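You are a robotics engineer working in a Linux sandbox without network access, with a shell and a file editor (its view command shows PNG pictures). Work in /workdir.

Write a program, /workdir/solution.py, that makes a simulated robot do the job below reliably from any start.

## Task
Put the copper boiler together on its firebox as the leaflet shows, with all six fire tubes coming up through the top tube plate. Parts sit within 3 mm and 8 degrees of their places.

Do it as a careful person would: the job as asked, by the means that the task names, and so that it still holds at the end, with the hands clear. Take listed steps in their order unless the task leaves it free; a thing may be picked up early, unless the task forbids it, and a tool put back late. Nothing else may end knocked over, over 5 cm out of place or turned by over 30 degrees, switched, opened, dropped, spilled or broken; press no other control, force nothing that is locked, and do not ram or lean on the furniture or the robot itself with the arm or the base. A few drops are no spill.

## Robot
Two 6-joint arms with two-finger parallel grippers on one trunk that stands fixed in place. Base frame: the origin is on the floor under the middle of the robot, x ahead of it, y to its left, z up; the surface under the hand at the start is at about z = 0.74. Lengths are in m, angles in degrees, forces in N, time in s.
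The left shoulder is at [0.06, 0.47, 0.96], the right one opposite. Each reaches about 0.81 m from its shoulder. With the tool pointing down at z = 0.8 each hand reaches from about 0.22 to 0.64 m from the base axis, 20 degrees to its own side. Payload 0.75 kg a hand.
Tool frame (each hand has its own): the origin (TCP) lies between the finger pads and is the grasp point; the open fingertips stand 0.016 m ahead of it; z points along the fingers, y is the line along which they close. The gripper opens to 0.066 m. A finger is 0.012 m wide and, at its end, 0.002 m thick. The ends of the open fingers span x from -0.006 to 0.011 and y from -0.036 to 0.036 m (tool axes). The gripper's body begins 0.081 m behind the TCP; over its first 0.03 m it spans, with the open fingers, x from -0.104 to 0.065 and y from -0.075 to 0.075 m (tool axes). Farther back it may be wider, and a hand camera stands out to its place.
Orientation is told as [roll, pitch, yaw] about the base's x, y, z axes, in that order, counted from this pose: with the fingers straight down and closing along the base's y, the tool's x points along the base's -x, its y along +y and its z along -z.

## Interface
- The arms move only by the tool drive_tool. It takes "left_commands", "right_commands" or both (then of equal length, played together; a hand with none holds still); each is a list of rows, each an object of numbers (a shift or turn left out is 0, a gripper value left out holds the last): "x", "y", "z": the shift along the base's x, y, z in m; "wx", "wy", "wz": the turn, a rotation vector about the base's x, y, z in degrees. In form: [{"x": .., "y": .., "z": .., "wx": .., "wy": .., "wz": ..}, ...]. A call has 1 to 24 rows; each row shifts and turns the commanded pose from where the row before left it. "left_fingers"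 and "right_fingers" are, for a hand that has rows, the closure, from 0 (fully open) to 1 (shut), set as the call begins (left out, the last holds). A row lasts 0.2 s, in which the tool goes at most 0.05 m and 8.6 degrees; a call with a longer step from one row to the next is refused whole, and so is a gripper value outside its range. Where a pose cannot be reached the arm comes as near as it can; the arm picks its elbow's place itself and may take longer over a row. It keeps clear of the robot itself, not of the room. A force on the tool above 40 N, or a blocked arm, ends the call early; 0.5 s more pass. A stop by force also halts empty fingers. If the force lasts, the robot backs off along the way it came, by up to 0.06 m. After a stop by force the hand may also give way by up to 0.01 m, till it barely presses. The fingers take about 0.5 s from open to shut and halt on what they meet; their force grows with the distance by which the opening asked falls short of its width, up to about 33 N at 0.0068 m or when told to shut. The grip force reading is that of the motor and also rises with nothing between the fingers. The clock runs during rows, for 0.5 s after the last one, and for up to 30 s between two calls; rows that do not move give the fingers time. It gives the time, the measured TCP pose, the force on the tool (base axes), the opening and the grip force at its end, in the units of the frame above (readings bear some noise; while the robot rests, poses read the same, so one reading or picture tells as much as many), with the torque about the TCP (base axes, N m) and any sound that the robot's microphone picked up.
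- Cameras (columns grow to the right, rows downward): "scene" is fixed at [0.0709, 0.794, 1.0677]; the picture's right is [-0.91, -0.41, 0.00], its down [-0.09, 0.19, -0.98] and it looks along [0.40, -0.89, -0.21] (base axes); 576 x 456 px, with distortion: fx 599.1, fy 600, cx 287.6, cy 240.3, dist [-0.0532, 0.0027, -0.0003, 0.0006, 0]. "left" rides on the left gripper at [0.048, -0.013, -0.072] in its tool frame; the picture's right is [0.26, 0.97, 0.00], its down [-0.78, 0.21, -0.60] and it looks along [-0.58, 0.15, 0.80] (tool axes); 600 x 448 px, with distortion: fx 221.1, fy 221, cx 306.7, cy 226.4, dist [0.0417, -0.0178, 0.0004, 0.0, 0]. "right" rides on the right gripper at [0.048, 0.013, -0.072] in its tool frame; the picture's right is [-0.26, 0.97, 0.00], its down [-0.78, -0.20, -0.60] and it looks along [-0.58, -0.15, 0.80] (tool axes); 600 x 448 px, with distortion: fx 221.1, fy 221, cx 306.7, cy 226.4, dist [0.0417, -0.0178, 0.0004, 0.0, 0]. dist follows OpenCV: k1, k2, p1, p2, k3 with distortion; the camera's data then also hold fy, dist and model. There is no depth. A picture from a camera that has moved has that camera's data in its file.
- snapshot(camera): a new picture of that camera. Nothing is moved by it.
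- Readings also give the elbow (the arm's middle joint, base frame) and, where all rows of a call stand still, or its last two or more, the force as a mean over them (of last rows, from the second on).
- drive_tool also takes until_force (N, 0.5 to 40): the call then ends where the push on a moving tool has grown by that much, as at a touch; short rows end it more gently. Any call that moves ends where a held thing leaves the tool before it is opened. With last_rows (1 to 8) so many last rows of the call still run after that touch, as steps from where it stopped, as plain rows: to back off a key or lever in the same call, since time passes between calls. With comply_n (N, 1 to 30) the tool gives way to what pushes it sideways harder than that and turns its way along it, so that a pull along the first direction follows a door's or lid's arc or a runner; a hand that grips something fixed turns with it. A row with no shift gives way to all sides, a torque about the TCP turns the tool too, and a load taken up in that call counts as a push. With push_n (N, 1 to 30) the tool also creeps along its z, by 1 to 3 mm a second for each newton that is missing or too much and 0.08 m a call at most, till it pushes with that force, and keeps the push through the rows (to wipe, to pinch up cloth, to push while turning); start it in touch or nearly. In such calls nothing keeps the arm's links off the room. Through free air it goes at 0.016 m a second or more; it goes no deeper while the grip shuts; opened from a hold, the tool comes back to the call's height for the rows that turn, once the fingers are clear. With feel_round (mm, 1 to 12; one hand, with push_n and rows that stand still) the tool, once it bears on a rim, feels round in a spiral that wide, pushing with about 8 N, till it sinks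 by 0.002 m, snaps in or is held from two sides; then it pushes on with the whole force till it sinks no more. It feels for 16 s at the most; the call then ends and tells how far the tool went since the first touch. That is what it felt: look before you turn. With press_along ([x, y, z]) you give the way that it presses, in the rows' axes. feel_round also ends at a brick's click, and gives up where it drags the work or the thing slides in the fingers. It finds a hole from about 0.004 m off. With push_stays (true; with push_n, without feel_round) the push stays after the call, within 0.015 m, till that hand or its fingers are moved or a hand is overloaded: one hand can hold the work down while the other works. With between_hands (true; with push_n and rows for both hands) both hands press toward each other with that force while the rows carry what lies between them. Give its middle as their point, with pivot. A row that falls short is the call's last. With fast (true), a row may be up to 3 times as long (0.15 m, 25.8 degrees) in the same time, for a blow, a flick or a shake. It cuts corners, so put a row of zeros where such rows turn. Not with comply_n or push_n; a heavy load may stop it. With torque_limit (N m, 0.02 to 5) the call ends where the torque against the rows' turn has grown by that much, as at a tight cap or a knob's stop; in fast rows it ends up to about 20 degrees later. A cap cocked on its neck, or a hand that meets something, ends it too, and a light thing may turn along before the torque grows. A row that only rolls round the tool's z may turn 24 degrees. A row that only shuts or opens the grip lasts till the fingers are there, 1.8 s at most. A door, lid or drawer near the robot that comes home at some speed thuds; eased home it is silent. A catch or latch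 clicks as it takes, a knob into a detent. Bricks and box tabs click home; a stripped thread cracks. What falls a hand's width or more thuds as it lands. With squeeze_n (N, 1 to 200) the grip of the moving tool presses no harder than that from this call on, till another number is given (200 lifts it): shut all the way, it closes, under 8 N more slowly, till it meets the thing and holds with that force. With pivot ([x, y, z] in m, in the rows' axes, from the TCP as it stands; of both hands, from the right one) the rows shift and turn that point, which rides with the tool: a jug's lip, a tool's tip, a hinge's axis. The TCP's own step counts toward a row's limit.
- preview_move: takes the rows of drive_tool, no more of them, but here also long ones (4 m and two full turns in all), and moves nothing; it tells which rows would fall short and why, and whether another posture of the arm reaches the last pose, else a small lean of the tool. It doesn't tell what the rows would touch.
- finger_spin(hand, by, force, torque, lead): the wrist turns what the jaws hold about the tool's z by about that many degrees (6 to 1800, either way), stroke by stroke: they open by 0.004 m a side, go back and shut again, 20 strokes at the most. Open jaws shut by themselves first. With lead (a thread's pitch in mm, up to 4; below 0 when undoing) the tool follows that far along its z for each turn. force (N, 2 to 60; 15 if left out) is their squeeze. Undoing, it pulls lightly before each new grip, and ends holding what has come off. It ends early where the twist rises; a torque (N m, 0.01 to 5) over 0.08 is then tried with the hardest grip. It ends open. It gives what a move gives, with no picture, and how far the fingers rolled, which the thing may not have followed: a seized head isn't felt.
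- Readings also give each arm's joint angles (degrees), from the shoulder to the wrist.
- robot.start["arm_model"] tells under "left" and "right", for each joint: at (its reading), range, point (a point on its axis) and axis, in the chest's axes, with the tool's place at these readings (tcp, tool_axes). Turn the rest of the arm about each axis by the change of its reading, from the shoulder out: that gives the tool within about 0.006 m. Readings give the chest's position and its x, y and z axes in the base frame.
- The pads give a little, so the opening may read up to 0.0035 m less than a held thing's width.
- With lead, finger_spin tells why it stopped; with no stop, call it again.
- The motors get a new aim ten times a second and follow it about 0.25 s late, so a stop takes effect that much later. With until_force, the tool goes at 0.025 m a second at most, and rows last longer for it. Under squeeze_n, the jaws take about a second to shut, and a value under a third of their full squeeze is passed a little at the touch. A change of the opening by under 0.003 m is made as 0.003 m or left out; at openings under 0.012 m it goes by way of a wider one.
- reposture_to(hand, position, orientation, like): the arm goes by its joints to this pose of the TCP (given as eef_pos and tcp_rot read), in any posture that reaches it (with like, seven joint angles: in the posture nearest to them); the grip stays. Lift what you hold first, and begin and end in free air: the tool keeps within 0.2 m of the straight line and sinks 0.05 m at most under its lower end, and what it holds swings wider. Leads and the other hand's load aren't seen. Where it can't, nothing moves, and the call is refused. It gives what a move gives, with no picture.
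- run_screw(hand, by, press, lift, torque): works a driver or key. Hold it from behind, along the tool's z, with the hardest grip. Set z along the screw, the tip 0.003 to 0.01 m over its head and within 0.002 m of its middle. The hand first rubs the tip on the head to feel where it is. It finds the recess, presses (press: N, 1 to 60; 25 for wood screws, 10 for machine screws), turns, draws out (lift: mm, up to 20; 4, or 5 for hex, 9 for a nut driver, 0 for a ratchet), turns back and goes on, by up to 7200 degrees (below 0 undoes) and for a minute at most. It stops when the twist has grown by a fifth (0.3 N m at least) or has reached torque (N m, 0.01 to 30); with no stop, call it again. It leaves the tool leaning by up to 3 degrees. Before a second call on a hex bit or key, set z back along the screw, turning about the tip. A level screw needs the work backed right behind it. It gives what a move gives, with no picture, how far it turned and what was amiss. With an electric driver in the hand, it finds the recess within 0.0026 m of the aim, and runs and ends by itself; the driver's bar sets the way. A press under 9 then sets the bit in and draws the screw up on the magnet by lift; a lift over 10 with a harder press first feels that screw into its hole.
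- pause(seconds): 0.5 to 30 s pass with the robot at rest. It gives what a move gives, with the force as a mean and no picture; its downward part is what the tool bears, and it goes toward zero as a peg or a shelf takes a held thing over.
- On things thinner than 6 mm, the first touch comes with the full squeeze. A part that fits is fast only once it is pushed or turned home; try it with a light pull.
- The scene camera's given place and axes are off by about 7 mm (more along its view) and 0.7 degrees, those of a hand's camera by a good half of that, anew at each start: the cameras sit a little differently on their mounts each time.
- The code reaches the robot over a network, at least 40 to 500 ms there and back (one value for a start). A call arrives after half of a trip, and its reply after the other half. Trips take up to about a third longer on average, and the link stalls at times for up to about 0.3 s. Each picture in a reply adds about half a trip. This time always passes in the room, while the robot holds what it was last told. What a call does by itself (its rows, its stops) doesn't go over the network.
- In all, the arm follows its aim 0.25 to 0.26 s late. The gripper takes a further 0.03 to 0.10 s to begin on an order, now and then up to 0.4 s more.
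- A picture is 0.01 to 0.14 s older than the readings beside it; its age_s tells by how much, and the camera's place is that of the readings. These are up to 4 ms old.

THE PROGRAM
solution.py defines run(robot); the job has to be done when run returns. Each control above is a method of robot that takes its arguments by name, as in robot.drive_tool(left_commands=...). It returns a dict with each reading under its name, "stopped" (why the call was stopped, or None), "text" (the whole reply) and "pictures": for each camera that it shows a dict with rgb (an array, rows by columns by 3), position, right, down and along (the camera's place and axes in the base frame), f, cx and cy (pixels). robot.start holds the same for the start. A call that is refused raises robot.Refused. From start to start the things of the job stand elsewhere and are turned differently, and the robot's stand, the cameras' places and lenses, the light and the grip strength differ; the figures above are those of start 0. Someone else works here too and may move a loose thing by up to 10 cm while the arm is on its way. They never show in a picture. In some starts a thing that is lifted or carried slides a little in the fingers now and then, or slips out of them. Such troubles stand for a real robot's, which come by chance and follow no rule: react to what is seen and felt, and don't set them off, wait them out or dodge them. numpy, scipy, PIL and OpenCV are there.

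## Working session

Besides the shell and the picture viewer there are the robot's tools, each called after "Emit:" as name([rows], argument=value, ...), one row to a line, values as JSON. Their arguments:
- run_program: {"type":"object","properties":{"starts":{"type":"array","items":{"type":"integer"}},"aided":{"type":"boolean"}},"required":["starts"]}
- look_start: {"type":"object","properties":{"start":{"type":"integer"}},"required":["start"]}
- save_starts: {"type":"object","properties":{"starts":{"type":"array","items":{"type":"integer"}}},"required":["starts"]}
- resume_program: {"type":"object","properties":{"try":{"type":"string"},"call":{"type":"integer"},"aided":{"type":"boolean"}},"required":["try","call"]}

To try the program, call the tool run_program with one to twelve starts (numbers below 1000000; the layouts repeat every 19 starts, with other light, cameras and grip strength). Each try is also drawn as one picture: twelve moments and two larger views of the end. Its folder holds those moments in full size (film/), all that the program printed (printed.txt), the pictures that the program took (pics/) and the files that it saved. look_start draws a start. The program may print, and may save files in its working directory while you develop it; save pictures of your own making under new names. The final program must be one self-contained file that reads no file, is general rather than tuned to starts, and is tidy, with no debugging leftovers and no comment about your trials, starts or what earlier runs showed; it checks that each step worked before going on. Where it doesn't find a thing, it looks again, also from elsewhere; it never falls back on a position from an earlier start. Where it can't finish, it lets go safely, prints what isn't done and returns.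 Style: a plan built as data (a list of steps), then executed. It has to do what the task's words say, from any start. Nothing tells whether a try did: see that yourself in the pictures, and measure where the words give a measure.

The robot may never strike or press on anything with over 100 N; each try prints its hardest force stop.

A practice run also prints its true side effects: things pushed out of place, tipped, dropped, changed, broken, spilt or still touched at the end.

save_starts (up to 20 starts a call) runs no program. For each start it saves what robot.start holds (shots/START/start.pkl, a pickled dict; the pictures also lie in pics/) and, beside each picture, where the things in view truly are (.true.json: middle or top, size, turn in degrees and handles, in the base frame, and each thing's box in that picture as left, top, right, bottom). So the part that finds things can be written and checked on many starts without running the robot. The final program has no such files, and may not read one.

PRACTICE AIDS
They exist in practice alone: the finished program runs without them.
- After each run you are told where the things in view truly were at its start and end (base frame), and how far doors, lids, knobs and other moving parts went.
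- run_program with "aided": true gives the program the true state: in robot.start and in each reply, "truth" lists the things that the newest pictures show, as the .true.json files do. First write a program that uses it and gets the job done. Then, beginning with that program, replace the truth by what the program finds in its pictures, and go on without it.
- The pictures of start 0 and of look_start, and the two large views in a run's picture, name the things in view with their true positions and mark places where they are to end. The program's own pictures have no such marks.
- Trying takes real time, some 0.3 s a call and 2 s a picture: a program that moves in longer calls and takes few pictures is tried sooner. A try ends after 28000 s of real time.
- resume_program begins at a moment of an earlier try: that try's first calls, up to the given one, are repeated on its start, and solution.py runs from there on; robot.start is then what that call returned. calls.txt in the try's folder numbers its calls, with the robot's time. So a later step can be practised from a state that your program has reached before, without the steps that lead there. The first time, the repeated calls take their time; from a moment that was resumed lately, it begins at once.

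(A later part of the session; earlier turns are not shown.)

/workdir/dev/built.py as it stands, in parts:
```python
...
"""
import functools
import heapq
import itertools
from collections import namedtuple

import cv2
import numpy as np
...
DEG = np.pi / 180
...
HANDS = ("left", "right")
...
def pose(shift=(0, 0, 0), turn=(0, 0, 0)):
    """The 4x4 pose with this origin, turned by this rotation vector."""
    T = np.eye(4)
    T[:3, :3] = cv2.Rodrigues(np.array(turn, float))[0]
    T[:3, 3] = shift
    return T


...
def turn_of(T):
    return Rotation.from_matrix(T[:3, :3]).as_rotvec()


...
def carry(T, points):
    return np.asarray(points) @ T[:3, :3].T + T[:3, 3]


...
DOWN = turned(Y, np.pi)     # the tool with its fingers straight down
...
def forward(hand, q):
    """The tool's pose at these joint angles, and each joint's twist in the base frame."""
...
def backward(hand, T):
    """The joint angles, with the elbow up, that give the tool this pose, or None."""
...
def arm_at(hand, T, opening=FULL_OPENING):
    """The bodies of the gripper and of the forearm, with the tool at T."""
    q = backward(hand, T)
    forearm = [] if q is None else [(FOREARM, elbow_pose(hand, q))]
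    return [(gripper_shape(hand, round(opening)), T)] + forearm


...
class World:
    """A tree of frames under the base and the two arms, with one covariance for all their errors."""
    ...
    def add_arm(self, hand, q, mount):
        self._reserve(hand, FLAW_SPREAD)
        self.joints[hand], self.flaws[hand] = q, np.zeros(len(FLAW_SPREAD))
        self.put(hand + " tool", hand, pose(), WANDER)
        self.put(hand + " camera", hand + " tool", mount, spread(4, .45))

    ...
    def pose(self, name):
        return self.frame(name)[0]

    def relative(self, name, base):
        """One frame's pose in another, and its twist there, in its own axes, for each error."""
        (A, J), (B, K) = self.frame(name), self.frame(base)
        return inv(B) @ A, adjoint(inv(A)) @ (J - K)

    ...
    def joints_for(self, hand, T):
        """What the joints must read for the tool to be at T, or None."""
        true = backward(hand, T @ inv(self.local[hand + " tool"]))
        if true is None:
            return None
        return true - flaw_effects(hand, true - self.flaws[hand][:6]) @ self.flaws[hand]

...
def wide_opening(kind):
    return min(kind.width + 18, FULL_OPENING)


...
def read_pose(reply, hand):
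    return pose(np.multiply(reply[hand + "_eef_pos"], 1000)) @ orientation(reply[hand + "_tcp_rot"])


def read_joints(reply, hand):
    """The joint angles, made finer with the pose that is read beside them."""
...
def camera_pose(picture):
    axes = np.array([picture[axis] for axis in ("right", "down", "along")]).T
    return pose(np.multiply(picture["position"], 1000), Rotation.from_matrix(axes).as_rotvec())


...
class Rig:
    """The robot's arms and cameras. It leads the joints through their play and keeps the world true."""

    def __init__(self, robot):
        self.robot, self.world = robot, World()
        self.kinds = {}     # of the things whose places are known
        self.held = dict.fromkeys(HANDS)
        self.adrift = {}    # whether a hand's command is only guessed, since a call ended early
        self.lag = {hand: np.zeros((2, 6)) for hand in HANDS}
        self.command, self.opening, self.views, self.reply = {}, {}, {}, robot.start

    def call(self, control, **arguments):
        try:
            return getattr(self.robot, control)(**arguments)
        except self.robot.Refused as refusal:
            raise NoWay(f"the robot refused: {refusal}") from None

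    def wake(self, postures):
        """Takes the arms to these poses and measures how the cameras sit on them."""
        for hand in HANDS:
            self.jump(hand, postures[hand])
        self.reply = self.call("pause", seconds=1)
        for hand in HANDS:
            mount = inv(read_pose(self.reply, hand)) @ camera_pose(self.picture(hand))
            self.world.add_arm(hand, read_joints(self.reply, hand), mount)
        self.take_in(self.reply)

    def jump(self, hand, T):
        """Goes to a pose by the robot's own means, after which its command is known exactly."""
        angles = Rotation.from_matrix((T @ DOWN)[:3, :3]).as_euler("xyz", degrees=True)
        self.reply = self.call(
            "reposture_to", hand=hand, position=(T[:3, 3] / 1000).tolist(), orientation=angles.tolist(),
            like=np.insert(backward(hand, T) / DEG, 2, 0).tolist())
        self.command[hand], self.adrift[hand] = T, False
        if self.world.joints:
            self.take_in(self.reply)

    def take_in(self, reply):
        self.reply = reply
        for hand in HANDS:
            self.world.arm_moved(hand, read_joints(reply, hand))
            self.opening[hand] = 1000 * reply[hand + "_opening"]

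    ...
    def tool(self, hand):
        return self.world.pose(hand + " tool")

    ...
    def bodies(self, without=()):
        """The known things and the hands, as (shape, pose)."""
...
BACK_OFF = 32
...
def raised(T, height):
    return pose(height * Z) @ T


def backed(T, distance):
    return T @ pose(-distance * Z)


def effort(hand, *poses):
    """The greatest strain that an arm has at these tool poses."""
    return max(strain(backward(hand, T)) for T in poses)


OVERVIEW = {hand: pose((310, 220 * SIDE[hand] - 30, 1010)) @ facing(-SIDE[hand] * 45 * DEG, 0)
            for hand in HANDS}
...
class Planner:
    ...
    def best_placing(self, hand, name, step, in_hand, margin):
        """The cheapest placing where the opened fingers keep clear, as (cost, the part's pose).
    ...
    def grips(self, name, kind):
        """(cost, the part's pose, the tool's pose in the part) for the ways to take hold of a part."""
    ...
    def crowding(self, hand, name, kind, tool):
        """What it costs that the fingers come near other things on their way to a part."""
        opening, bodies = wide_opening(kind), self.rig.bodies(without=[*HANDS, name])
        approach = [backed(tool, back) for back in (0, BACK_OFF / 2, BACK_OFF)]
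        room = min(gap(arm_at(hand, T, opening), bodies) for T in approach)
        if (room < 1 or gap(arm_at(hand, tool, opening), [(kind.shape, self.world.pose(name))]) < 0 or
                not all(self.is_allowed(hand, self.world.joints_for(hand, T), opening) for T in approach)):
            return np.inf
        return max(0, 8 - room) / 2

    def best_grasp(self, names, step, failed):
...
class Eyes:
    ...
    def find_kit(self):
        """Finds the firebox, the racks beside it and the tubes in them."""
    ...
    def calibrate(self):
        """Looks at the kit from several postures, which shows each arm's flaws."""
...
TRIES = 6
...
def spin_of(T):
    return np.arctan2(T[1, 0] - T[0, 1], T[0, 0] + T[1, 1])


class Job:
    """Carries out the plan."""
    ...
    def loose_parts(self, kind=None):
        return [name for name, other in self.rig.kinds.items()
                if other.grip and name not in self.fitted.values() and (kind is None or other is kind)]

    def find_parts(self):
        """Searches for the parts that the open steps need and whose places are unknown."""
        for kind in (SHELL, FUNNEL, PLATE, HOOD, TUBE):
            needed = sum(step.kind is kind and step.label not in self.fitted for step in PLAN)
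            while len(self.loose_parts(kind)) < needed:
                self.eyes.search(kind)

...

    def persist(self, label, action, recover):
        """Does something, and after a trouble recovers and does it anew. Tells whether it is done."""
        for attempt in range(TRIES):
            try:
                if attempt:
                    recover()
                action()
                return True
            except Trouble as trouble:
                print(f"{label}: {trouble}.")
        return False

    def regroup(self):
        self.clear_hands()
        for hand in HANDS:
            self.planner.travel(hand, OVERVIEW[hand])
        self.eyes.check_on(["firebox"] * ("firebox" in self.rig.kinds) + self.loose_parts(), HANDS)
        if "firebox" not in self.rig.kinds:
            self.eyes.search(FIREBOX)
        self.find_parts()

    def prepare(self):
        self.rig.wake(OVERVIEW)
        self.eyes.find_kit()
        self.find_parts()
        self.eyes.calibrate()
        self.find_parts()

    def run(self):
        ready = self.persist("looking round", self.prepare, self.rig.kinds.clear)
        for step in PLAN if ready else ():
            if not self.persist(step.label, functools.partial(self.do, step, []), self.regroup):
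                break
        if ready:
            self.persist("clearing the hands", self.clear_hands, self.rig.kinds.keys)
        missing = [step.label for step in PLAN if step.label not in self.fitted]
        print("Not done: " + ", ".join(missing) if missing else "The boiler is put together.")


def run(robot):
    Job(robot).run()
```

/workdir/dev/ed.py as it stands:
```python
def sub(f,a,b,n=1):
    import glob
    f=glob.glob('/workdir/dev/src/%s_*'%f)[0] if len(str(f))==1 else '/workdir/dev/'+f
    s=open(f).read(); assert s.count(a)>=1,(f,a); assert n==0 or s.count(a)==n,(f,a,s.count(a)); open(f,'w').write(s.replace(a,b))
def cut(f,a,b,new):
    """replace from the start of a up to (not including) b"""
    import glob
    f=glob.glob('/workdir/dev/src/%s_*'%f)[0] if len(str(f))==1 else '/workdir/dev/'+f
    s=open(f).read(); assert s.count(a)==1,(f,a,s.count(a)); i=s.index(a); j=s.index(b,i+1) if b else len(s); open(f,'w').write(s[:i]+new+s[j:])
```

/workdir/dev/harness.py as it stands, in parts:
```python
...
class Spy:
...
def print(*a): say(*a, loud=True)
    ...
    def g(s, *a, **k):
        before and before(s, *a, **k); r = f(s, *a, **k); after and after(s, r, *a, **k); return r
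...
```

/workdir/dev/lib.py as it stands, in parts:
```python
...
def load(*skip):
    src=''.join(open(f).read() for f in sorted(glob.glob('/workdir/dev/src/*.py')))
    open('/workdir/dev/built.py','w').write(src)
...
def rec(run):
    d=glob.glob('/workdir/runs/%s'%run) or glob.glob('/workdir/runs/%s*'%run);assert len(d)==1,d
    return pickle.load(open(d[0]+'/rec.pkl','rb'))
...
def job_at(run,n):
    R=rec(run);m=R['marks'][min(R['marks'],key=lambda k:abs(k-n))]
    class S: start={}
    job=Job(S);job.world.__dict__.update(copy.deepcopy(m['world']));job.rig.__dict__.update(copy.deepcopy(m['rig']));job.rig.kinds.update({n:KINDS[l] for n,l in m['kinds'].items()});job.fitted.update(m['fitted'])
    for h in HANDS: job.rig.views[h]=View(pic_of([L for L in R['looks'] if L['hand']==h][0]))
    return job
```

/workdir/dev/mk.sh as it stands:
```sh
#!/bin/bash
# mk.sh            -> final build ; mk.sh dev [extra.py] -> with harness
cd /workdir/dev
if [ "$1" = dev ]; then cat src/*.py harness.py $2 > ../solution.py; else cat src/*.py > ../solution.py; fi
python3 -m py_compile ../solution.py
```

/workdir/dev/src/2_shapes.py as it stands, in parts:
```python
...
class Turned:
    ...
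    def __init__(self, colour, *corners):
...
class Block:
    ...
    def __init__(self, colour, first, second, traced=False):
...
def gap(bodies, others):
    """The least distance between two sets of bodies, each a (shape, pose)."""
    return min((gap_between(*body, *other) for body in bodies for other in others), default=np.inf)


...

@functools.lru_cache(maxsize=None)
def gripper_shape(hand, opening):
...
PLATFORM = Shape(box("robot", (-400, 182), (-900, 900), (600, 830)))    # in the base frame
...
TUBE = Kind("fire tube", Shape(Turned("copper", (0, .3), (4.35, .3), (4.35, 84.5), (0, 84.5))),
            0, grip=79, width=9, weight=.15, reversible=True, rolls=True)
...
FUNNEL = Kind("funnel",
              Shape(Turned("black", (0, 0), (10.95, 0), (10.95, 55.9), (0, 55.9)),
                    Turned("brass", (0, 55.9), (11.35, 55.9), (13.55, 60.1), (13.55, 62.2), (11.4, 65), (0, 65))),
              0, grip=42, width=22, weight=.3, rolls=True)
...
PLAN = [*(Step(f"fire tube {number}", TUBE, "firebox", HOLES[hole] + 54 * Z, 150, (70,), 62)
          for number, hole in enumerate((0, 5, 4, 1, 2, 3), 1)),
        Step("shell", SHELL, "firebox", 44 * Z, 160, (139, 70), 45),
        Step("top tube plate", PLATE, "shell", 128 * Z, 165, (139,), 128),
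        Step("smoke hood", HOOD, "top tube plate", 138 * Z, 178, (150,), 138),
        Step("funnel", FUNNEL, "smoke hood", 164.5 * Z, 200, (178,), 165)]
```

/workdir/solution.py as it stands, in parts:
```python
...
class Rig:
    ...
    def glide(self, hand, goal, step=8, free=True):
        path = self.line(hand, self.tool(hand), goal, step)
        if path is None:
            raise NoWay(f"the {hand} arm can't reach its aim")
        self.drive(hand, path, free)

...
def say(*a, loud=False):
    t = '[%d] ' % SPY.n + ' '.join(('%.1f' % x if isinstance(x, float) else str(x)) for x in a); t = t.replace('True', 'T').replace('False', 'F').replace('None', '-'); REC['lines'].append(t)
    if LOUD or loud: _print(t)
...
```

```bash
cd /workdir/dev; cat lib.py t9.py ed.py L.sh; ls ../shots ../runs; cat ../shots/16/*scene*.true.json 2>/dev/null | head -c 1500; ls ../shots/16 ../shots/16/pics
```

```text
import glob,pickle,sys,time,os
def load(*skip):
    src=''.join(open(f).read() for f in sorted(glob.glob('/workdir/dev/src/*.py')))
    open('/workdir/dev/built.py','w').write(src)
load()
from built import *
import built
np.set_printoptions(precision=2,suppress=True,linewidth=200,sign=' ',floatmode='fixed')
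def camT(p):
    T=np.eye(4);U,_,V=np.linalg.svd(np.array([p['right'],p['down'],p['along']]).T);T[:3,:3]=U@V;T[:3,3]=np.array(p['position'])*1000;return T
def toolT(r,h):
    T=np.eye(4);T[:3,:3]=Rotation.from_euler('xyz',r[h+'_tcp_rot'],degrees=True).as_matrix();T=T@DOWN;T[:3,3]=np.array(r[h+'_eef_pos'])*1000;return T
def canvas(rgb,S,gamma=.75):
    return cv2.resize((255*(rgb[:,:,::-1]/255.)**gamma).astype(np.uint8),None,fx=S,fy=S,interpolation=cv2.INTER_CUBIC)
def dots(im,view,T,edges,S,col=None):
    if len(edges.points)==0: return
    u,n,_=view.trace(T,edges);off,c=view.nearest_edges(u,n,edges.colours,2)
    for p,o,w in zip(u,off,c):
        cv2.circle(im,tuple(((p+.5)*S*8-4).astype(int)),8,col or ((0,255,0) if w>.3 and abs(o)<1 else (255,0,255)),-1,cv2.LINE_AA,3)
def shade(im,view,bodies,S,step=2):
    g=np.stack(np.meshgrid(np.arange(0,600,step),np.arange(0,448,step)),-1).reshape(-1,2).astype(float)
    P=np.c_[(g-view.centre)/view.focal,np.ones(len(g))]
    for _ in range(15): P[:,:2]+=(g-view.project(P))/view.focal
    t,c=cast(bodies,P);m=cv2.resize((c==COLOURS.index('robot')).reshape(-1,600//step).astype(np.uint8),im.shape[1::-1],interpolation=cv2.INTER_NEAREST)
    cv2.drawContours(im,cv2.findContours(m,cv2.RETR_LIST,cv2.CHAIN_APPROX_NONE)[0],-1,(0,255,255),1)
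import copy
KINDS={k.label:k for k in (RACKS,FIREBOX,TUBE,SHELL,PLATE,HOOD,FUNNEL)}
def rec(run):
    d=glob.glob('/workdir/runs/%s'%run) or glob.glob('/workdir/runs/%s*'%run);assert len(d)==1,d
    return pickle.load(open(d[0]+'/rec.pkl','rb'))
def rig_at(L):
    class R: start={}
    rig=Rig(R);rig.world.__dict__.update(copy.deepcopy(L['world']));rig.opening=dict(L['opening']);rig.held=dict(L['held'])
    rig.kinds={n:KINDS[l] for n,l in L['names'].items()};rig.world.cov=rig.world.cov.astype(float)
    return rig
def pic_of(L): return {**L['pic'],'rgb':cv2.imdecode(L['pic']['rgb'],1)}
def show(L,S=3,size=420,pad=14,names=None,full=False):
    rig=rig_at(L);p=pic_of(L);v=View(p);im=canvas(p['rgb'],S);U=[];txt=[]
    last={s[0]:s for s in L['seen']}
    for n,s in last.items():
        if s[1] is None or n not in rig.kinds: continue
        C=inv(rig.world.pose(L['hand']+' camera'))
        if 'firebox' in last and last['firebox'][1]: C=last['firebox'][3]@inv(rig.world.pose('firebox'))
        oth=[(sh,C@at) for sh,at in rig.bodies(without=[n,L['hand']])]+([(gripper_shape(L['hand'],round(rig.opening[L['hand']])),inv(rig.world.local[L['hand']+' camera']))] if L['hand']!='scene' else [])
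        e=outline(v,rig.kinds[n].shape,s[3],oth);dots(im,v,s[3],e,S);txt.append('%s %.2f/%d'%(n[:5]+n[-1],s[1],s[2]))
        if n not in ('firebox','racks') or len(last)<=2: U.append(v.project(carry(s[3],rig.kinds[n].shape.cloud if n!='firebox' else [[0,0,0],[0,0,120]])))
    if U and not full:
        U=np.clip(np.vstack(U),0,(600,448));c=(U.min(0)+U.max(0))/2;r=int(max(60,(U.max(0)-U.min(0)).max()/2+pad)*S)
        im=cv2.getRectSubPix(im,(2*r,2*r),tuple(map(float,c*S)))
    im=cv2.resize(im,(size,size*im.shape[0]//im.shape[1]),interpolation=cv2.INTER_AREA)
    H=size*3//4 if full else size;im=im[:H];im=cv2.copyMakeBorder(im,0,H-im.shape[0],0,0,0)
    for i,t in enumerate(['%d %s'%(L['n'],L['hand'])]+txt): cv2.putText(im,t,(3,14+14*i),0,.45,(0,255,255),1,cv2.LINE_AA)
    return im
def sheet(ims,cols,name='a'):
    ims=ims+[ims[0]*0]*(-len(ims)%cols);cv2.imwrite('/workdir/v/%s.png'%name,np.vstack([np.hstack(ims[i:i+cols]) for i in range(0,len(ims),cols)]))
def rig_end(R):
    class S: start={}
    rig=Rig(S);rig.world.__dict__.update(copy.deepcopy(R['world']));r=R['calls'][-1][3];rig.opening={h:1000*r[h+'_opening'] for h in HANDS};rig.kinds={n:KINDS[l] for n,l in R['kinds'].items()};return rig
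def job_at(run,n):
    R=rec(run);m=R['marks'][min(R['marks'],key=lambda k:abs(k-n))]
    class S: start={}
    job=Job(S);job.world.__dict__.update(copy.deepcopy(m['world']));job.rig.__dict__.update(copy.deepcopy(m['rig']));job.rig.kinds.update({n:KINDS[l] for n,l in m['kinds'].items()});job.fitted.update(m['fitted'])
    for h in HANDS: job.rig.views[h]=View(pic_of([L for L in R['looks'] if L['hand']==h][0]))
    return job
# dry run of the planner with a perfect robot from a mark on
from lib import *
def dry(job,verbose=True):
    rig,w,pl=job.rig,job.world,job.planner;out=[]
    def drive(hand,path,free=True): w.joints[hand]=np.array(path[-1]);cnt[0]+=1
    def grip(hand,o): rig.opening[hand]=max(o,job.step.kind.width-1) if o==0 else o
    rig.drive,rig.grip=drive,grip;cnt=[0]
    job.eyes.look=lambda hands,*n:[True]*len(n);job.enter=lambda h,t,r:True
    orig=pl.route
    def route(h,g):
        t=time.time();r=orig(h,g);out.append('[route %s %s %.1fs]'%(h[0],r and len(r),time.time()-t));return r
    pl.route=route
    wf=job.eyes.watch_from
    def watch_from(h,v):
        v=list(v);r=wf(h,v);out.append('w%.0f'%v[0][0] if r else 'NOWATCH');return r
    job.eyes.watch_from=watch_from
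    tk=job.take
    def take(g): out.append('| %s%.0f'%(g.hand[0],np.arccos(-g.tool[2,2])/DEG));tk(g)
    job.take=take;t0=time.time()
    for st in PLAN:
        if st.label in job.fitted: continue
        job.step=st
        try: job.do(st,[])
        except Trouble as e: out.append('TROUBLE %s %s'%(st.label,e));break
    else:
        try: job.clear_hands()
        except Trouble as e: out.append('TROUBLE end %s'%e)
    return ' '.join(out)+' cpu %.0f drives %d'%(time.time()-t0,cnt[0])
if __name__=='__main__':
    for run in sys.argv[1:]: print(run,dry(job_at(run,0)),flush=True)
def sub(f,a,b,n=1):
    import glob
    f=glob.glob('/workdir/dev/src/%s_*'%f)[0] if len(str(f))==1 else '/workdir/dev/'+f
    s=open(f).read(); assert s.count(a)>=1,(f,a); assert n==0 or s.count(a)==n,(f,a,s.count(a)); open(f,'w').write(s.replace(a,b))
def cut(f,a,b,new):
    """replace from the start of a up to (not including) b"""
    import glob
    f=glob.glob('/workdir/dev/src/%s_*'%f)[0] if len(str(f))==1 else '/workdir/dev/'+f
    s=open(f).read(); assert s.count(a)==1,(f,a,s.count(a)); i=s.index(a); j=s.index(b,i+1) if b else len(s); open(f,'w').write(s[:i]+new+s[j:])
#!/bin/bash
awk -F'[][]' -v a=$2 -v b=$3 '$2>=a && $2<=b' /workdir/runs/$1/lines.txt | grep -v "${4:-zzzz}" | cut -c1-170
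../runs:
002_start11
003_start0
004_start4
005_start4
005_start9
006_start6
007_start4
008_start4
009_start4
010_start4
010_start9
011_start9
012_start11
012_start3
013_start1
013_start11
013_start12
013_start13
013_start15
013_start16
013_start3
013_start5
013_start7
013_start8
014_start11
014_start14
014_start3
014_start8
015_start3
016_start16
017_start1
017_start10
017_start12
017_start13
017_start14
017_start15
017_start16
017_start3
017_start5
017_start6
017_start7
017_start8
018_start0
018_start11
018_start12
018_start16
018_start17
018_start18
018_start2
018_start22
018_start4
018_start7
018_start8
018_start9
019_start11
019_start2
019_start20
019_start24
019_start27
019_start29
019_start32
019_start33
019_start34
019_start35
019_start4
019_start7

../shots:
0
1
10
11
12
13
14
15
16
17
18
2
3
4
5
6
7
8
9
../shots/16:
pics
start.pkl

../shots/16/pics:
000_left.json
000_left.png
000_left.true.json
000_right.json
000_right.png
000_right.true.json
000_scene.json
000_scene.png
000_scene.true.json
```

```bash
cd /workdir/dev; cat > y1.py <<'E'
from lib import *
seen={}
for d in sorted(glob.glob('/workdir/runs/01[789]_start*')):
    s=int(d.split('start')[1])
    seen[s%19]=os.path.basename(d)
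for l in sorted(seen):
    job=job_at(seen[l],0);w=job.world;F=w.pose('firebox')
    out='%2d %-12s fb %4.0f %4.0f %4.0f |'%(l,seen[l],F[0,3],F[1,3],spin_of(F)/DEG)
    for n,k in job.rig.kinds.items():
        if k.grip and k is not TUBE:
            T=inv(F)@w.pose(n);m=carry(T,k.shape.middle)
            out+=' %s %4.0f %4.0f%s'%(k.label[:3],m[0],m[1],' L%4.0f'%(np.arctan2(T[1,2],T[0,2])/DEG) if abs(T[2,2])<.5 else '      ' if k is FUNNEL else '')
    print(out)
import pickle
for s in (0,5,11):
    r=pickle.load(open('/workdir/shots/%d/start.pkl'%s,'rb'))
    for h in HANDS:
        M=inv(read_pose(r,h))@camera_pose(r['pictures'][h]);print(s,h,M[:3,3],turn_of(M)/DEG,read_joints(r,h)/DEG,r[h+'_joint angles'])
for s in ('018_start0','017_start5','019_start11'):
    L=rec(s)['looks'][2]
    for h in HANDS: M=L['world']['local'][h+' camera'];print(s,h,M[:3,3],turn_of(M)/DEG)
E
OMP_NUM_THREADS=1 python3 y1.py; awk 'length>100' src/*.py | wc -l; awk 'length>110' src/*.py | wc -l; python3 -m pyflakes --version; python3 -m flake8 --version; python3 -m black --version
```

```text
 0 018_start0   fb  485  -38   -1 | she   29  297 fun -109  345       top -121 -271 smo   73 -283
 1 019_start20  fb  488  -34   -0 | she -111  296 fun  -34  298       top  -81 -329 smo   12 -299
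 2 019_start2   fb  379  -31    1 | she  -16  269 fun   -9  340       top  -88 -294 smo   54 -286
 3 018_start22  fb  432  -84    0 | she   42  338 fun -139  352       top  -44 -242 smo  -11 -340
 4 019_start4   fb  436  -82    0 | she   68  292 fun  -40  260       top  -92 -313 smo   29 -300
 5 019_start24  fb  381  -35   -0 | she  -88  335 fun   70  312       top -117 -255 smo   20 -343
 6 017_start6   fb  437   12   -1 | she   23  280 fun  -66  314       top -123 -274 smo   -9 -337
 7 019_start7   fb  480  -80    0 | she   -6  237 fun -102  301       top -107 -335 smo   -3 -288
 8 019_start27  fb  488 -133   -0 | she  -27  276 fun -133  262       top  -93 -268 smo   75 -279
 9 018_start9   fb  385  -30    0 | she    4  309 fun  -64  277       top  -62 -265 smo   44 -302
10 019_start29  fb  343   17    0 | she   15  283 fun  -54  306       top  -99 -319 smo   58 -252
11 019_start11  fb  430  -84   -0 | she   66  302 fun -100  353 L 101 top  -67 -280 smo   64 -243
12 018_start12  fb  433 -133   -0 | she   41  306 fun -143  264       top  -68 -302 smo   30 -305
13 019_start32  fb  440  -36   -0 | she   86  313 fun   11  270       top -111 -246 smo   18 -329
14 019_start33  fb  372  -84   -0 | she   38  274 fun  -91  274       top  -39 -330 smo  -65 -236
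15 019_start34  fb  430  -83   -0 | she  -91  239 fun -125  354 L 118 top -109 -329 smo  -19 -256
16 019_start35  fb  386   14   -0 | she   87  287 fun -143  354 L 105 top -103 -302 smo    2 -252
17 018_start17  fb  486  -30    1 | she   30  261 fun  -16  355       top -123 -278 smo   28 -260
18 018_start18  fb  436   17    0 | she   70  280 fun -125  283       top -110 -284 smo   59 -293
0 left [ 47.81 -13.40 -72.36] [-31.12 -23.90  72.41] [ 49.69   3.83  80.80   0.08  95.90  49.64] [49.7, 3.8, 0.0, 80.8, 0.1, 95.9, 49.6]
0 right [ 48.51  12.93 -73.30] [-25.69 -33.25 100.72] [53.29 23.58 62.18 -0.01 94.98 53.24] [53.3, 23.6, 0.0, 62.2, 0.0, 95.0, 53.2]
5 left [ 48.00 -13.45 -72.11] [-31.15 -24.07  72.46] [50.16  7.49 76.29 -0.04 96.91 50.12] [50.2, 7.5, 0.0, 76.3, 0.0, 96.9, 50.1]
5 right [ 48.36  13.19 -73.53] [-25.69 -33.41 100.84] [51.30 13.58 83.79 -0.10 83.09 51.31] [51.3, 13.6, 0.0, 83.8, -0.1, 83.1, 51.3]
11 left [ 47.71 -12.57 -72.48] [-31.16 -23.98  72.48] [ 51.27  13.51  77.20   0.06  89.91  51.23] [51.3, 13.5, 0.0, 77.2, 0.1, 89.9, 51.2]
11 right [ 48.42  12.27 -72.97] [-25.72 -33.32 100.84] [ 41.14   9.95  87.65   0.08  83.01  41.01] [41.1, 10.0, 0.0, 87.7, 0.1, 83.0, 41.0]
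018_start0 left [ 47.21 -13.01 -72.37] [-31.12 -23.89  72.41]
018_start0 right [ 48.47  13.12 -73.41] [-25.72 -33.26 100.76]
017_start5 left [ 47.81 -13.10 -72.24] [-31.19 -24.01  72.42]
017_start5 right [ 48.17  12.86 -73.24] [-25.68 -33.48 100.80]
019_start11 left [ 48.04 -12.15 -72.15] [-31.23 -23.91  72.44]
019_start11 right [ 48.66  12.66 -72.84] [-25.81 -33.31 100.76]
80
8
python3.13: No module named pyflakes
python3.13: No module named flake8
python3.13: No module named black
```

```bash
cd /workdir/dev; grep -n "STEP funnel" -A14 ../runs/019_start35/lines.txt | cut -c1-200 | head -40; cat > y2.py <<'E'
from lib import *
import collections
for run in ('019_start35','018_start16','017_start16'):
    R=rec(run)
    for n in sorted(R['marks'])[-3:]:
        job=job_at(run,n)
        if len(job.fitted)<10: continue
        rig,w,pl=job.rig,job.world,job.planner;st=PLAN[-1];name=job.loose_parts(FUNNEL)[0]
        T=w.pose(name);print(run,n,T[:3,3],T[:3,2],'flaws',w.flaws['left'][:6]/DEG)
        why=collections.Counter();good=[]
        for cost,end,G in pl.grips(name,FUNNEL):
            hand='left';tool=end@G
            if effort(hand,tool)==np.inf: why['reach']+=1;continue
            if effort(hand,backed(tool,BACK_OFF),raised(tool,60))==np.inf: why['reach2']+=1;continue
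            op=wide_opening(FUNNEL);bodies=rig.bodies(without=[*HANDS,name]);ap=[backed(tool,b) for b in (0,16,32)]
            room=min(gap(arm_at(hand,A,op),bodies) for A in ap)
            selfg=gap(arm_at(hand,tool,op),[(FUNNEL.shape,T)])
            plat=min((lambda q: -99 if q is None else gap(arm_at(hand,forward(hand,q)[0],op),[(PLATFORM,pose())]))(w.joints_for(hand,A)) for A in ap)
            if room<-3: why['room']+=1;continue
            if selfg<0: why['self']+=1;continue
            p=pl.best_placing(hand,name,st,inv(G),1)[0]
            if p==np.inf: why['place']+=1;continue
            good.append((round(plat,1),round(room,1),round(float(np.arccos(-G[2,2])/DEG)),round(float(np.arccos(-tool[2,2])/DEG)),round(cost,1),round(p,1)))
        print(why);good.sort(key=lambda g:-min(g[0]-2,g[1]-1));print([tuple(map(float,g)) for g in good[:8]])
E
OMP_NUM_THREADS=1 python3 y2.py
```

```text
236:[320] STEP funnel
237-[320] funnel: no hand can take the funnel.
238-[325] route left 1
239-[326] route right 1
240-[329]   look l firebx:0.98/60 rackss:0.86/29 shell7:0.93/29 top t9:- smoke0:0.88/51 funne8:- | r firebx:- rackss:0.93/29 shell7:- top t9:- smoke0:- funne8:-
241-[332]   look l firebx:0.95/66 rackss:0.96/47 shell7:0.96/89 top t9:- smoke0:0.78/91
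242-[332] is_there firebox T
243-[335]   look l firebx:- rackss:- shell7:- top t9:- smoke0:- funne8:0.91/89
244-[335] is_there funnel #8 T
245:[335] STEP funnel
246-[337] take funnel #8 left lean 90
247-[338]   look l firebx:0.97/67 rackss:1.00/52 shell7:0.84/61 top t9:- smoke0:- funne8:0.92/90
248-[340]   look l firebx:0.81/48 rackss:1.00/52 shell7:0.79/39 top t9:- smoke0:- funne8:0.86/81
249-[342]   JOLT funnel #8 left [0.77, 0.86]
250-[342]   look l firebx:0.77/13 rackss:1.00/50 shell7:- top t9:- smoke0:- funne8:0.86/83
251-[346] hold 20.6 [-7.6 -1.5 41.4]
252-[348]   look l firebx:0.97/30 rackss:0.97/35 shell7:- top t9:- smoke0:- funne8:0.91/57
253-[353] at [ -0.9  -3.2 205.5]
254-[355]   look l firebx:0.94/17 rackss:0.94/16 shell7:- top t9:- smoke0:0.97/29 funne8:0.91/57 | r firebx:- rackss:1.00/20 shell7:0.89/27 top t9:- smoke0:0.99/90 funne8:0.93/87
255-[355] seen [ -0.0  -3.3 205.0]
256-[356] at [  0.5  -3.5 187.0]
257-[358]   look l firebx:0.88/24 rackss:1.00/12 shell7:- top t9:- smoke0:0.89/27 funne8:0.92/53 | r firebx:- rackss:1.00/28 shell7:0.76/25 top t9:- smoke0:0.99/81 funne8:0.96/78
258-[358] seen [  0.4  -3.0 187.6]
259-[361] stroke 10 [ -0.1  -0.4 167.1] [1.6, -1.9, -1.1]
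019_start35 320 [ 253.60  336.84  752.74] [-0.24  0.97 -0.04] flaws [ 0.48 -0.20 -0.00  0.70 -0.31  0.81]
Counter({'room': 233, 'reach': 201, 'reach2': 39})
[(16.2, 0.3, 90.0, 12.0, 8.0, 2.2), (21.5, 0.3, 90.0, 12.0, 11.2, 2.2), (2.6, -0.4, 80.0, 17.0, 6.2, 2.0), (14.9, -0.8, 80.0, 17.0, 9.4, 2.0), (4.9, -1.7, 70.0, 25.0, 8.0, 1.7), (13.5, -2.6, 90.0, 12.0, 6.3, 2.2), (19.4, -2.7, 90.0, 12.0, 9.5, 2.2)]
019_start35 335 [ 253.78  336.86  752.65] [-0.25  0.97 -0.03] flaws [ 0.47 -0.20 -0.01  0.69 -0.31  0.81]
Counter({'room': 239, 'reach': 199, 'reach2': 40})
[(2.6, 3.9, 90.0, 4.0, 11.2, 2.2), (17.1, 0.4, 90.0, 12.0, 8.0, 2.2), (22.3, 0.4, 90.0, 12.0, 11.2, 2.2), (1.8, -0.3, 80.0, 17.0, 6.2, 2.0), (15.1, -0.7, 80.0, 17.0, 9.4, 2.0), (5.7, -1.6, 70.0, 25.0, 8.0, 1.7), (14.2, -2.5, 90.0, 12.0, 6.3, 2.2), (19.7, -2.5, 90.0, 12.0, 9.5, 2.2)]
018_start16 329 [ 251.59  337.56  757.63] [-0.28  0.96 -0.03] flaws [ 0.46 -0.01  0.02  0.74 -0.34  0.84]
Counter({'reach': 215, 'room': 204, 'reach2': 35})
[(15.3, 5.9, 90.0, 10.0, 8.0, 2.2), (16.4, 5.9, 90.0, 10.0, 11.2, 2.2), (11.6, 4.8, 80.0, 15.0, 9.4, 2.0), (7.4, 3.9, 70.0, 24.0, 8.0, 1.7), (14.9, 3.0, 90.0, 10.0, 6.3, 2.2), (16.0, 2.9, 90.0, 10.0, 9.5, 2.2), (11.4, 1.9, 80.0, 15.0, 7.7, 2.0), (6.8, 1.1, 70.0, 24.0, 6.3, 1.7)]
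017_start16 367 [488.99 -56.06 742.21] [-0.02 -1.00  0.02] flaws [ 0.42  0.12 -0.04  0.61 -0.34  0.96]
Counter({'reach': 504})
[]
017_start16 379 [489.17 -55.93 742.22] [-0.02 -1.00  0.02] flaws [ 0.40  0.12 -0.04  0.60 -0.34  0.97]
Counter({'reach': 504})
[]
017_start16 391 [489.16 -55.89 742.35] [-0.02 -1.00  0.02] flaws [ 0.39  0.12 -0.04  0.61 -0.34  0.97]
Counter({'reach': 504})
[]
```

```bash
cd /workdir/dev; cat > y3.py <<'E'
from lib import *
for run,n in (('019_start35',320),('018_start16',329),('019_start34',999),('019_start11',999),('018_start11',999)):
    job=job_at(run,n)
    rig,w,pl=job.rig,job.world,job.planner;name=job.loose_parts(FUNNEL)[0]
    T=w.pose(name);Rk=w.pose('racks');L=inv(Rk)@T
    print(run,'racks',Rk[:3,3],Rk[:3,2],'funnel in racks',L[:3,3],L[:3,2],'lowest',carry(L,FUNNEL.shape.cloud)[:,2].min())
    J=w.relative(name,'racks')[1];print(' sd',np.sqrt(np.diag(J@w.cov@J.T))*(1,1,1,57,57,57))
    R=rec(run)
    tr=[l['truth'] for l in R['looks'] if l['truth']]
    for t in tr[:60]:
        f=[x for x in (t if isinstance(t,list) else sum([v if isinstance(v,list) else [v] for v in t.values()],[])) if 'funnel' in str(x)]
        if f: print(str(f[0])[:400]);break
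E
OMP_NUM_THREADS=1 python3 y3.py
```

```text
019_start35 racks [ 383.75   13.42  751.16] [ 0.00 -0.00  1.00] funnel in racks [-132.96  322.28    0.65] [-0.25  0.97 -0.04] lowest -15.541271982875077
 sd [ 1.34  0.77  0.69  0.32  0.75  1.72]
{'name': 'brass topped funnel pipe', 'centre': [0.242, 0.371, 0.752], 'size': [0.027, 0.027, 0.065], 'yaw': 13.0, 'tilt': 89, 'foot_top_z': [0.734, 0.77]}
018_start16 racks [ 383.75   13.34  751.95] [ 0.00 -0.00  1.00] funnel in racks [-134.83  323.13    4.98] [-0.28  0.96 -0.03] lowest -10.502735255309885
 sd [ 1.63  0.55  2.01  0.69  2.87  1.60]
{'name': 'brass topped funnel pipe', 'centre': [0.242, 0.371, 0.752], 'size': [0.027, 0.027, 0.065], 'yaw': 13.0, 'tilt': 89, 'foot_top_z': [0.734, 0.77]}
019_start34 racks [429.45 -82.36 752.05] [-0.00  0.00  1.00] funnel in racks [-109.87  325.40    2.07] [-0.46  0.89  0.01] lowest -10.843904179980772
 sd [ 0.73  0.45  0.56  0.23  0.42  1.91]
{'name': 'brass topped funnel pipe', 'centre': [0.311, 0.271, 0.752], 'size': [0.027, 0.027, 0.065], 'yaw': -149.0, 'tilt': 89, 'foot_top_z': [0.734, 0.77]}
019_start11 racks [429.04 -83.38 750.19] [ 0.00  0.00  1.00] funnel in racks [-93.95 321.61   0.48] [-0.18  0.98  0.01] lowest -12.572169741408914
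 sd [ 1.24  0.92  0.79  0.34  0.47  2.09]
{'name': 'brass topped funnel pipe', 'centre': [0.333, 0.271, 0.752], 'size': [0.027, 0.027, 0.065], 'yaw': 11.0, 'tilt': 89, 'foot_top_z': [0.734, 0.77]}
018_start11 racks [429.05 -82.84 749.98] [ 0.00  0.00  1.00] funnel in racks [-175.07    3.57   13.61] [ 1.00  0.04 -0.02] lowest -1.1215269557384975
 sd [ 1.29  0.71  0.48  0.46  0.83  1.70]
{'name': 'brass topped funnel pipe', 'centre': [0.333, 0.271, 0.752], 'size': [0.027, 0.027, 0.065], 'yaw': 11.0, 'tilt': 89, 'foot_top_z': [0.734, 0.77]}
```

```bash
cd /workdir/dev; rm -rf src_019; cp -r src src_019; cat > e4.py <<'E'
from ed import *
cut(5,'''    def __init__(self, robot):
        self.robot, self.world''','''    def call(''','''    def __init__(self, robot):
        self.robot, self.reply, self.world = robot, robot.start, World()
        self.kinds = {}     # of the things whose places are known
        self.held = dict.fromkeys(HANDS)
        self.adrift = dict.fromkeys(HANDS, True)    # whether a hand's command is only guessed
        self.lag = {hand: np.zeros((2, 6)) for hand in HANDS}
        self.command = {hand: read_pose(robot.start, hand) for hand in HANDS}
        self.opening, self.views = {}, {}
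        for hand in HANDS:
            mount = inv(self.command[hand]) @ camera_pose(robot.start["pictures"][hand])
            self.world.add_arm(hand, read_joints(robot.start, hand), mount)
        self.take_in(robot.start)

''')
cut(5,'''    def wake(''','''    def take_in(''','''    def jump(self, hand, T):
        """Goes to a pose by the robot's own means, after which its command is known exactly."""
        angles = Rotation.from_matrix((T @ DOWN)[:3, :3]).as_euler("xyz", degrees=True)
        self.take_in(self.call("reposture_to", hand=hand, position=(T[:3, 3] / 1000).tolist(),
                               orientation=angles.tolist(),
                               like=np.insert(backward(hand, T) / DEG, 2, 0).tolist()))
        self.command[hand], self.adrift[hand] = T, False

    def rest(self):
        self.take_in(self.call("pause", seconds=1))

''')
sub(6,'''        if (room < 1 or gap(arm_at(hand, tool, opening)''','''        if (room < -4 or gap(arm_at(hand, tool, opening)''')
sub(6,'''        return max(0, 8 - room) / 2
''','''        return max(0, 8 - room) / 2 + 4 * max(0, 1 - room)
''')
cut(8,'''    def persist(''','''    def regroup(''','''    def persist(self, label, action, recover):
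        """Does something, and after a trouble recovers and does it anew. Tells whether it is done."""
        for attempt in range(TRIES):
            try:
                if attempt:
                    recover()
                action()
                return True
            except Trouble as trouble:
                print(f"{label}: {trouble}.")
        return False

''')
cut(8,'''    def prepare(''','''def run(robot)''','''    def prepare(self):
        """Finds everything from scratch and gets to know the arms."""
        self.rig.kinds.clear()
        for hand in HANDS:
            self.rig.jump(hand, OVERVIEW[hand])
        self.rig.rest()
        self.eyes.find_kit()
        self.find_parts()
        self.eyes.calibrate()
        self.find_parts()

    def run(self):
        if self.persist("looking round", self.prepare, self.clear_hands):
            for step in PLAN:
                if not self.persist(step.label, partial(self.do, step, []), self.regroup):
                    break
        self.persist("clearing the hands", self.clear_hands, self.rig.rest)
        missing = [step.label for step in PLAN if step.label not in self.fitted]
        print("Not done: " + ", ".join(missing) if missing else "The boiler is put together.")


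''')
sub(1,'import functools\nimport heapq\nimport itertools\nfrom collections import namedtuple\n','import heapq\nimport itertools\nfrom collections import namedtuple\nfrom functools import cache, partial\n')
sub(2,'@functools.lru_cache(maxsize=None)','@cache')
sub('lib.py','''    class R: start={}
    rig=Rig(R)''','''    rig=Rig(FAKE)''')
sub('lib.py','''    class S: start={}
    rig=Rig(S)''','''    rig=Rig(FAKE)''')
sub('lib.py','''    class S: start={}
    job=Job(S)''','''    job=Job(FAKE)''')
sub('lib.py','import copy\n','''import copy
class FAKE: start=pickle.load(open('/workdir/shots/0/start.pkl','rb'))
''')
E
python3 e4.py; OMP_NUM_THREADS=1 python3 t9.py 019_start35; sed -n 1,12p ../runs/019_start35/calls.txt; ls ../runs/019_start35; python3 - <<'E'
import pickle
r=pickle.load(open('/workdir/shots/0/start.pkl','rb'));print(r.keys())
E
```

```text
019_start35 | r20 w13 | r20 w12 | r20 w13 [route r 1 0.1s] [route l 1 0.1s] | l20 w13 | l20 w15 | l20 w15 | l20 w10 | r30 [route l 1 0.1s] [route r 2 0.5s] w12 | r20 w14 | l90 [route r 1 0.1s] [route l 1 0.2s] w9 cpu 22 drives 104
1 1.5 s reposture_to
2 3.3 s reposture_to
3 4.9 s pause
4 5.0 s snapshot
5 5.2 s snapshot
6 5.4 s snapshot
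7 5.6 s snapshot
8 5.9 s snapshot
9 8.1 s snapshot
10 8.3 s snapshot
11 8.9 s snapshot
12 11.3 s snapshot
calls.txt
film
film.png
lines.txt
pics
printed.txt
rec.pkl
solution.py
dict_keys(['stopped', 'text', 'time', 'left_eef_pos', 'left_tcp_rot', 'left_contact_force', 'left_torque', 'left_opening', 'left_grip_force', 'left_joint angles', 'left_elbow', 'right_eef_pos', 'right_tcp_rot', 'right_contact_force', 'right_torque', 'right_opening', 'right_grip_force', 'right_joint angles', 'right_elbow', 'chest position', 'chest axes', 'pictures', 'arm_model'])
```

```bash
cd /workdir/dev; cat > x7.py <<'E'

# ---- drop tests
RND = None
DROPS = {'top tube plate', 'smoke hood', 'funnel'}
_take = Job.take
def take(s, g):
    global RND
    RND = RND or np.random.default_rng(int(abs(sum(SPY.start['left_joint angles']) * 10 + SPY.start['right_contact_force'][0] * 1000)))
    _take(s, g)
    if s.step.label in DROPS:
        DROPS.discard(s.step.label); h = RND.uniform(5, 80); rig = s.rig
        rig.glide(g.hand, raised(rig.tool(g.hand), h))
        say('DROP', s.step.label, 30 + h, loud=True)
        SPY.drive_tool(**{g.hand + '_commands': [{}] * 3, g.hand + '_fingers': float(max(0, 1 - (s.step.kind.width + 8) / 66))})
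        SPY.drive_tool(**{g.hand + '_commands': [{}] * 3, g.hand + '_fingers': 1.})
        rig.glide(g.hand, raised(rig.tool(g.hand), 10))
Job.take = take
E
cat > x8.py <<'E'
DROPS.clear(); DROPS.update({'fire tube 2', 'shell'})
_prep = Job.prepare
def prepare(s):
    _prep(s)
    s.world.local['firebox'] = pose((-25, 45, 0), Z * .15) @ s.world.local['firebox']
Job.prepare = prepare
E
./mk.sh dev x7.py; wc -l ../solution.py
```

```text
1792 ../solution.py
```

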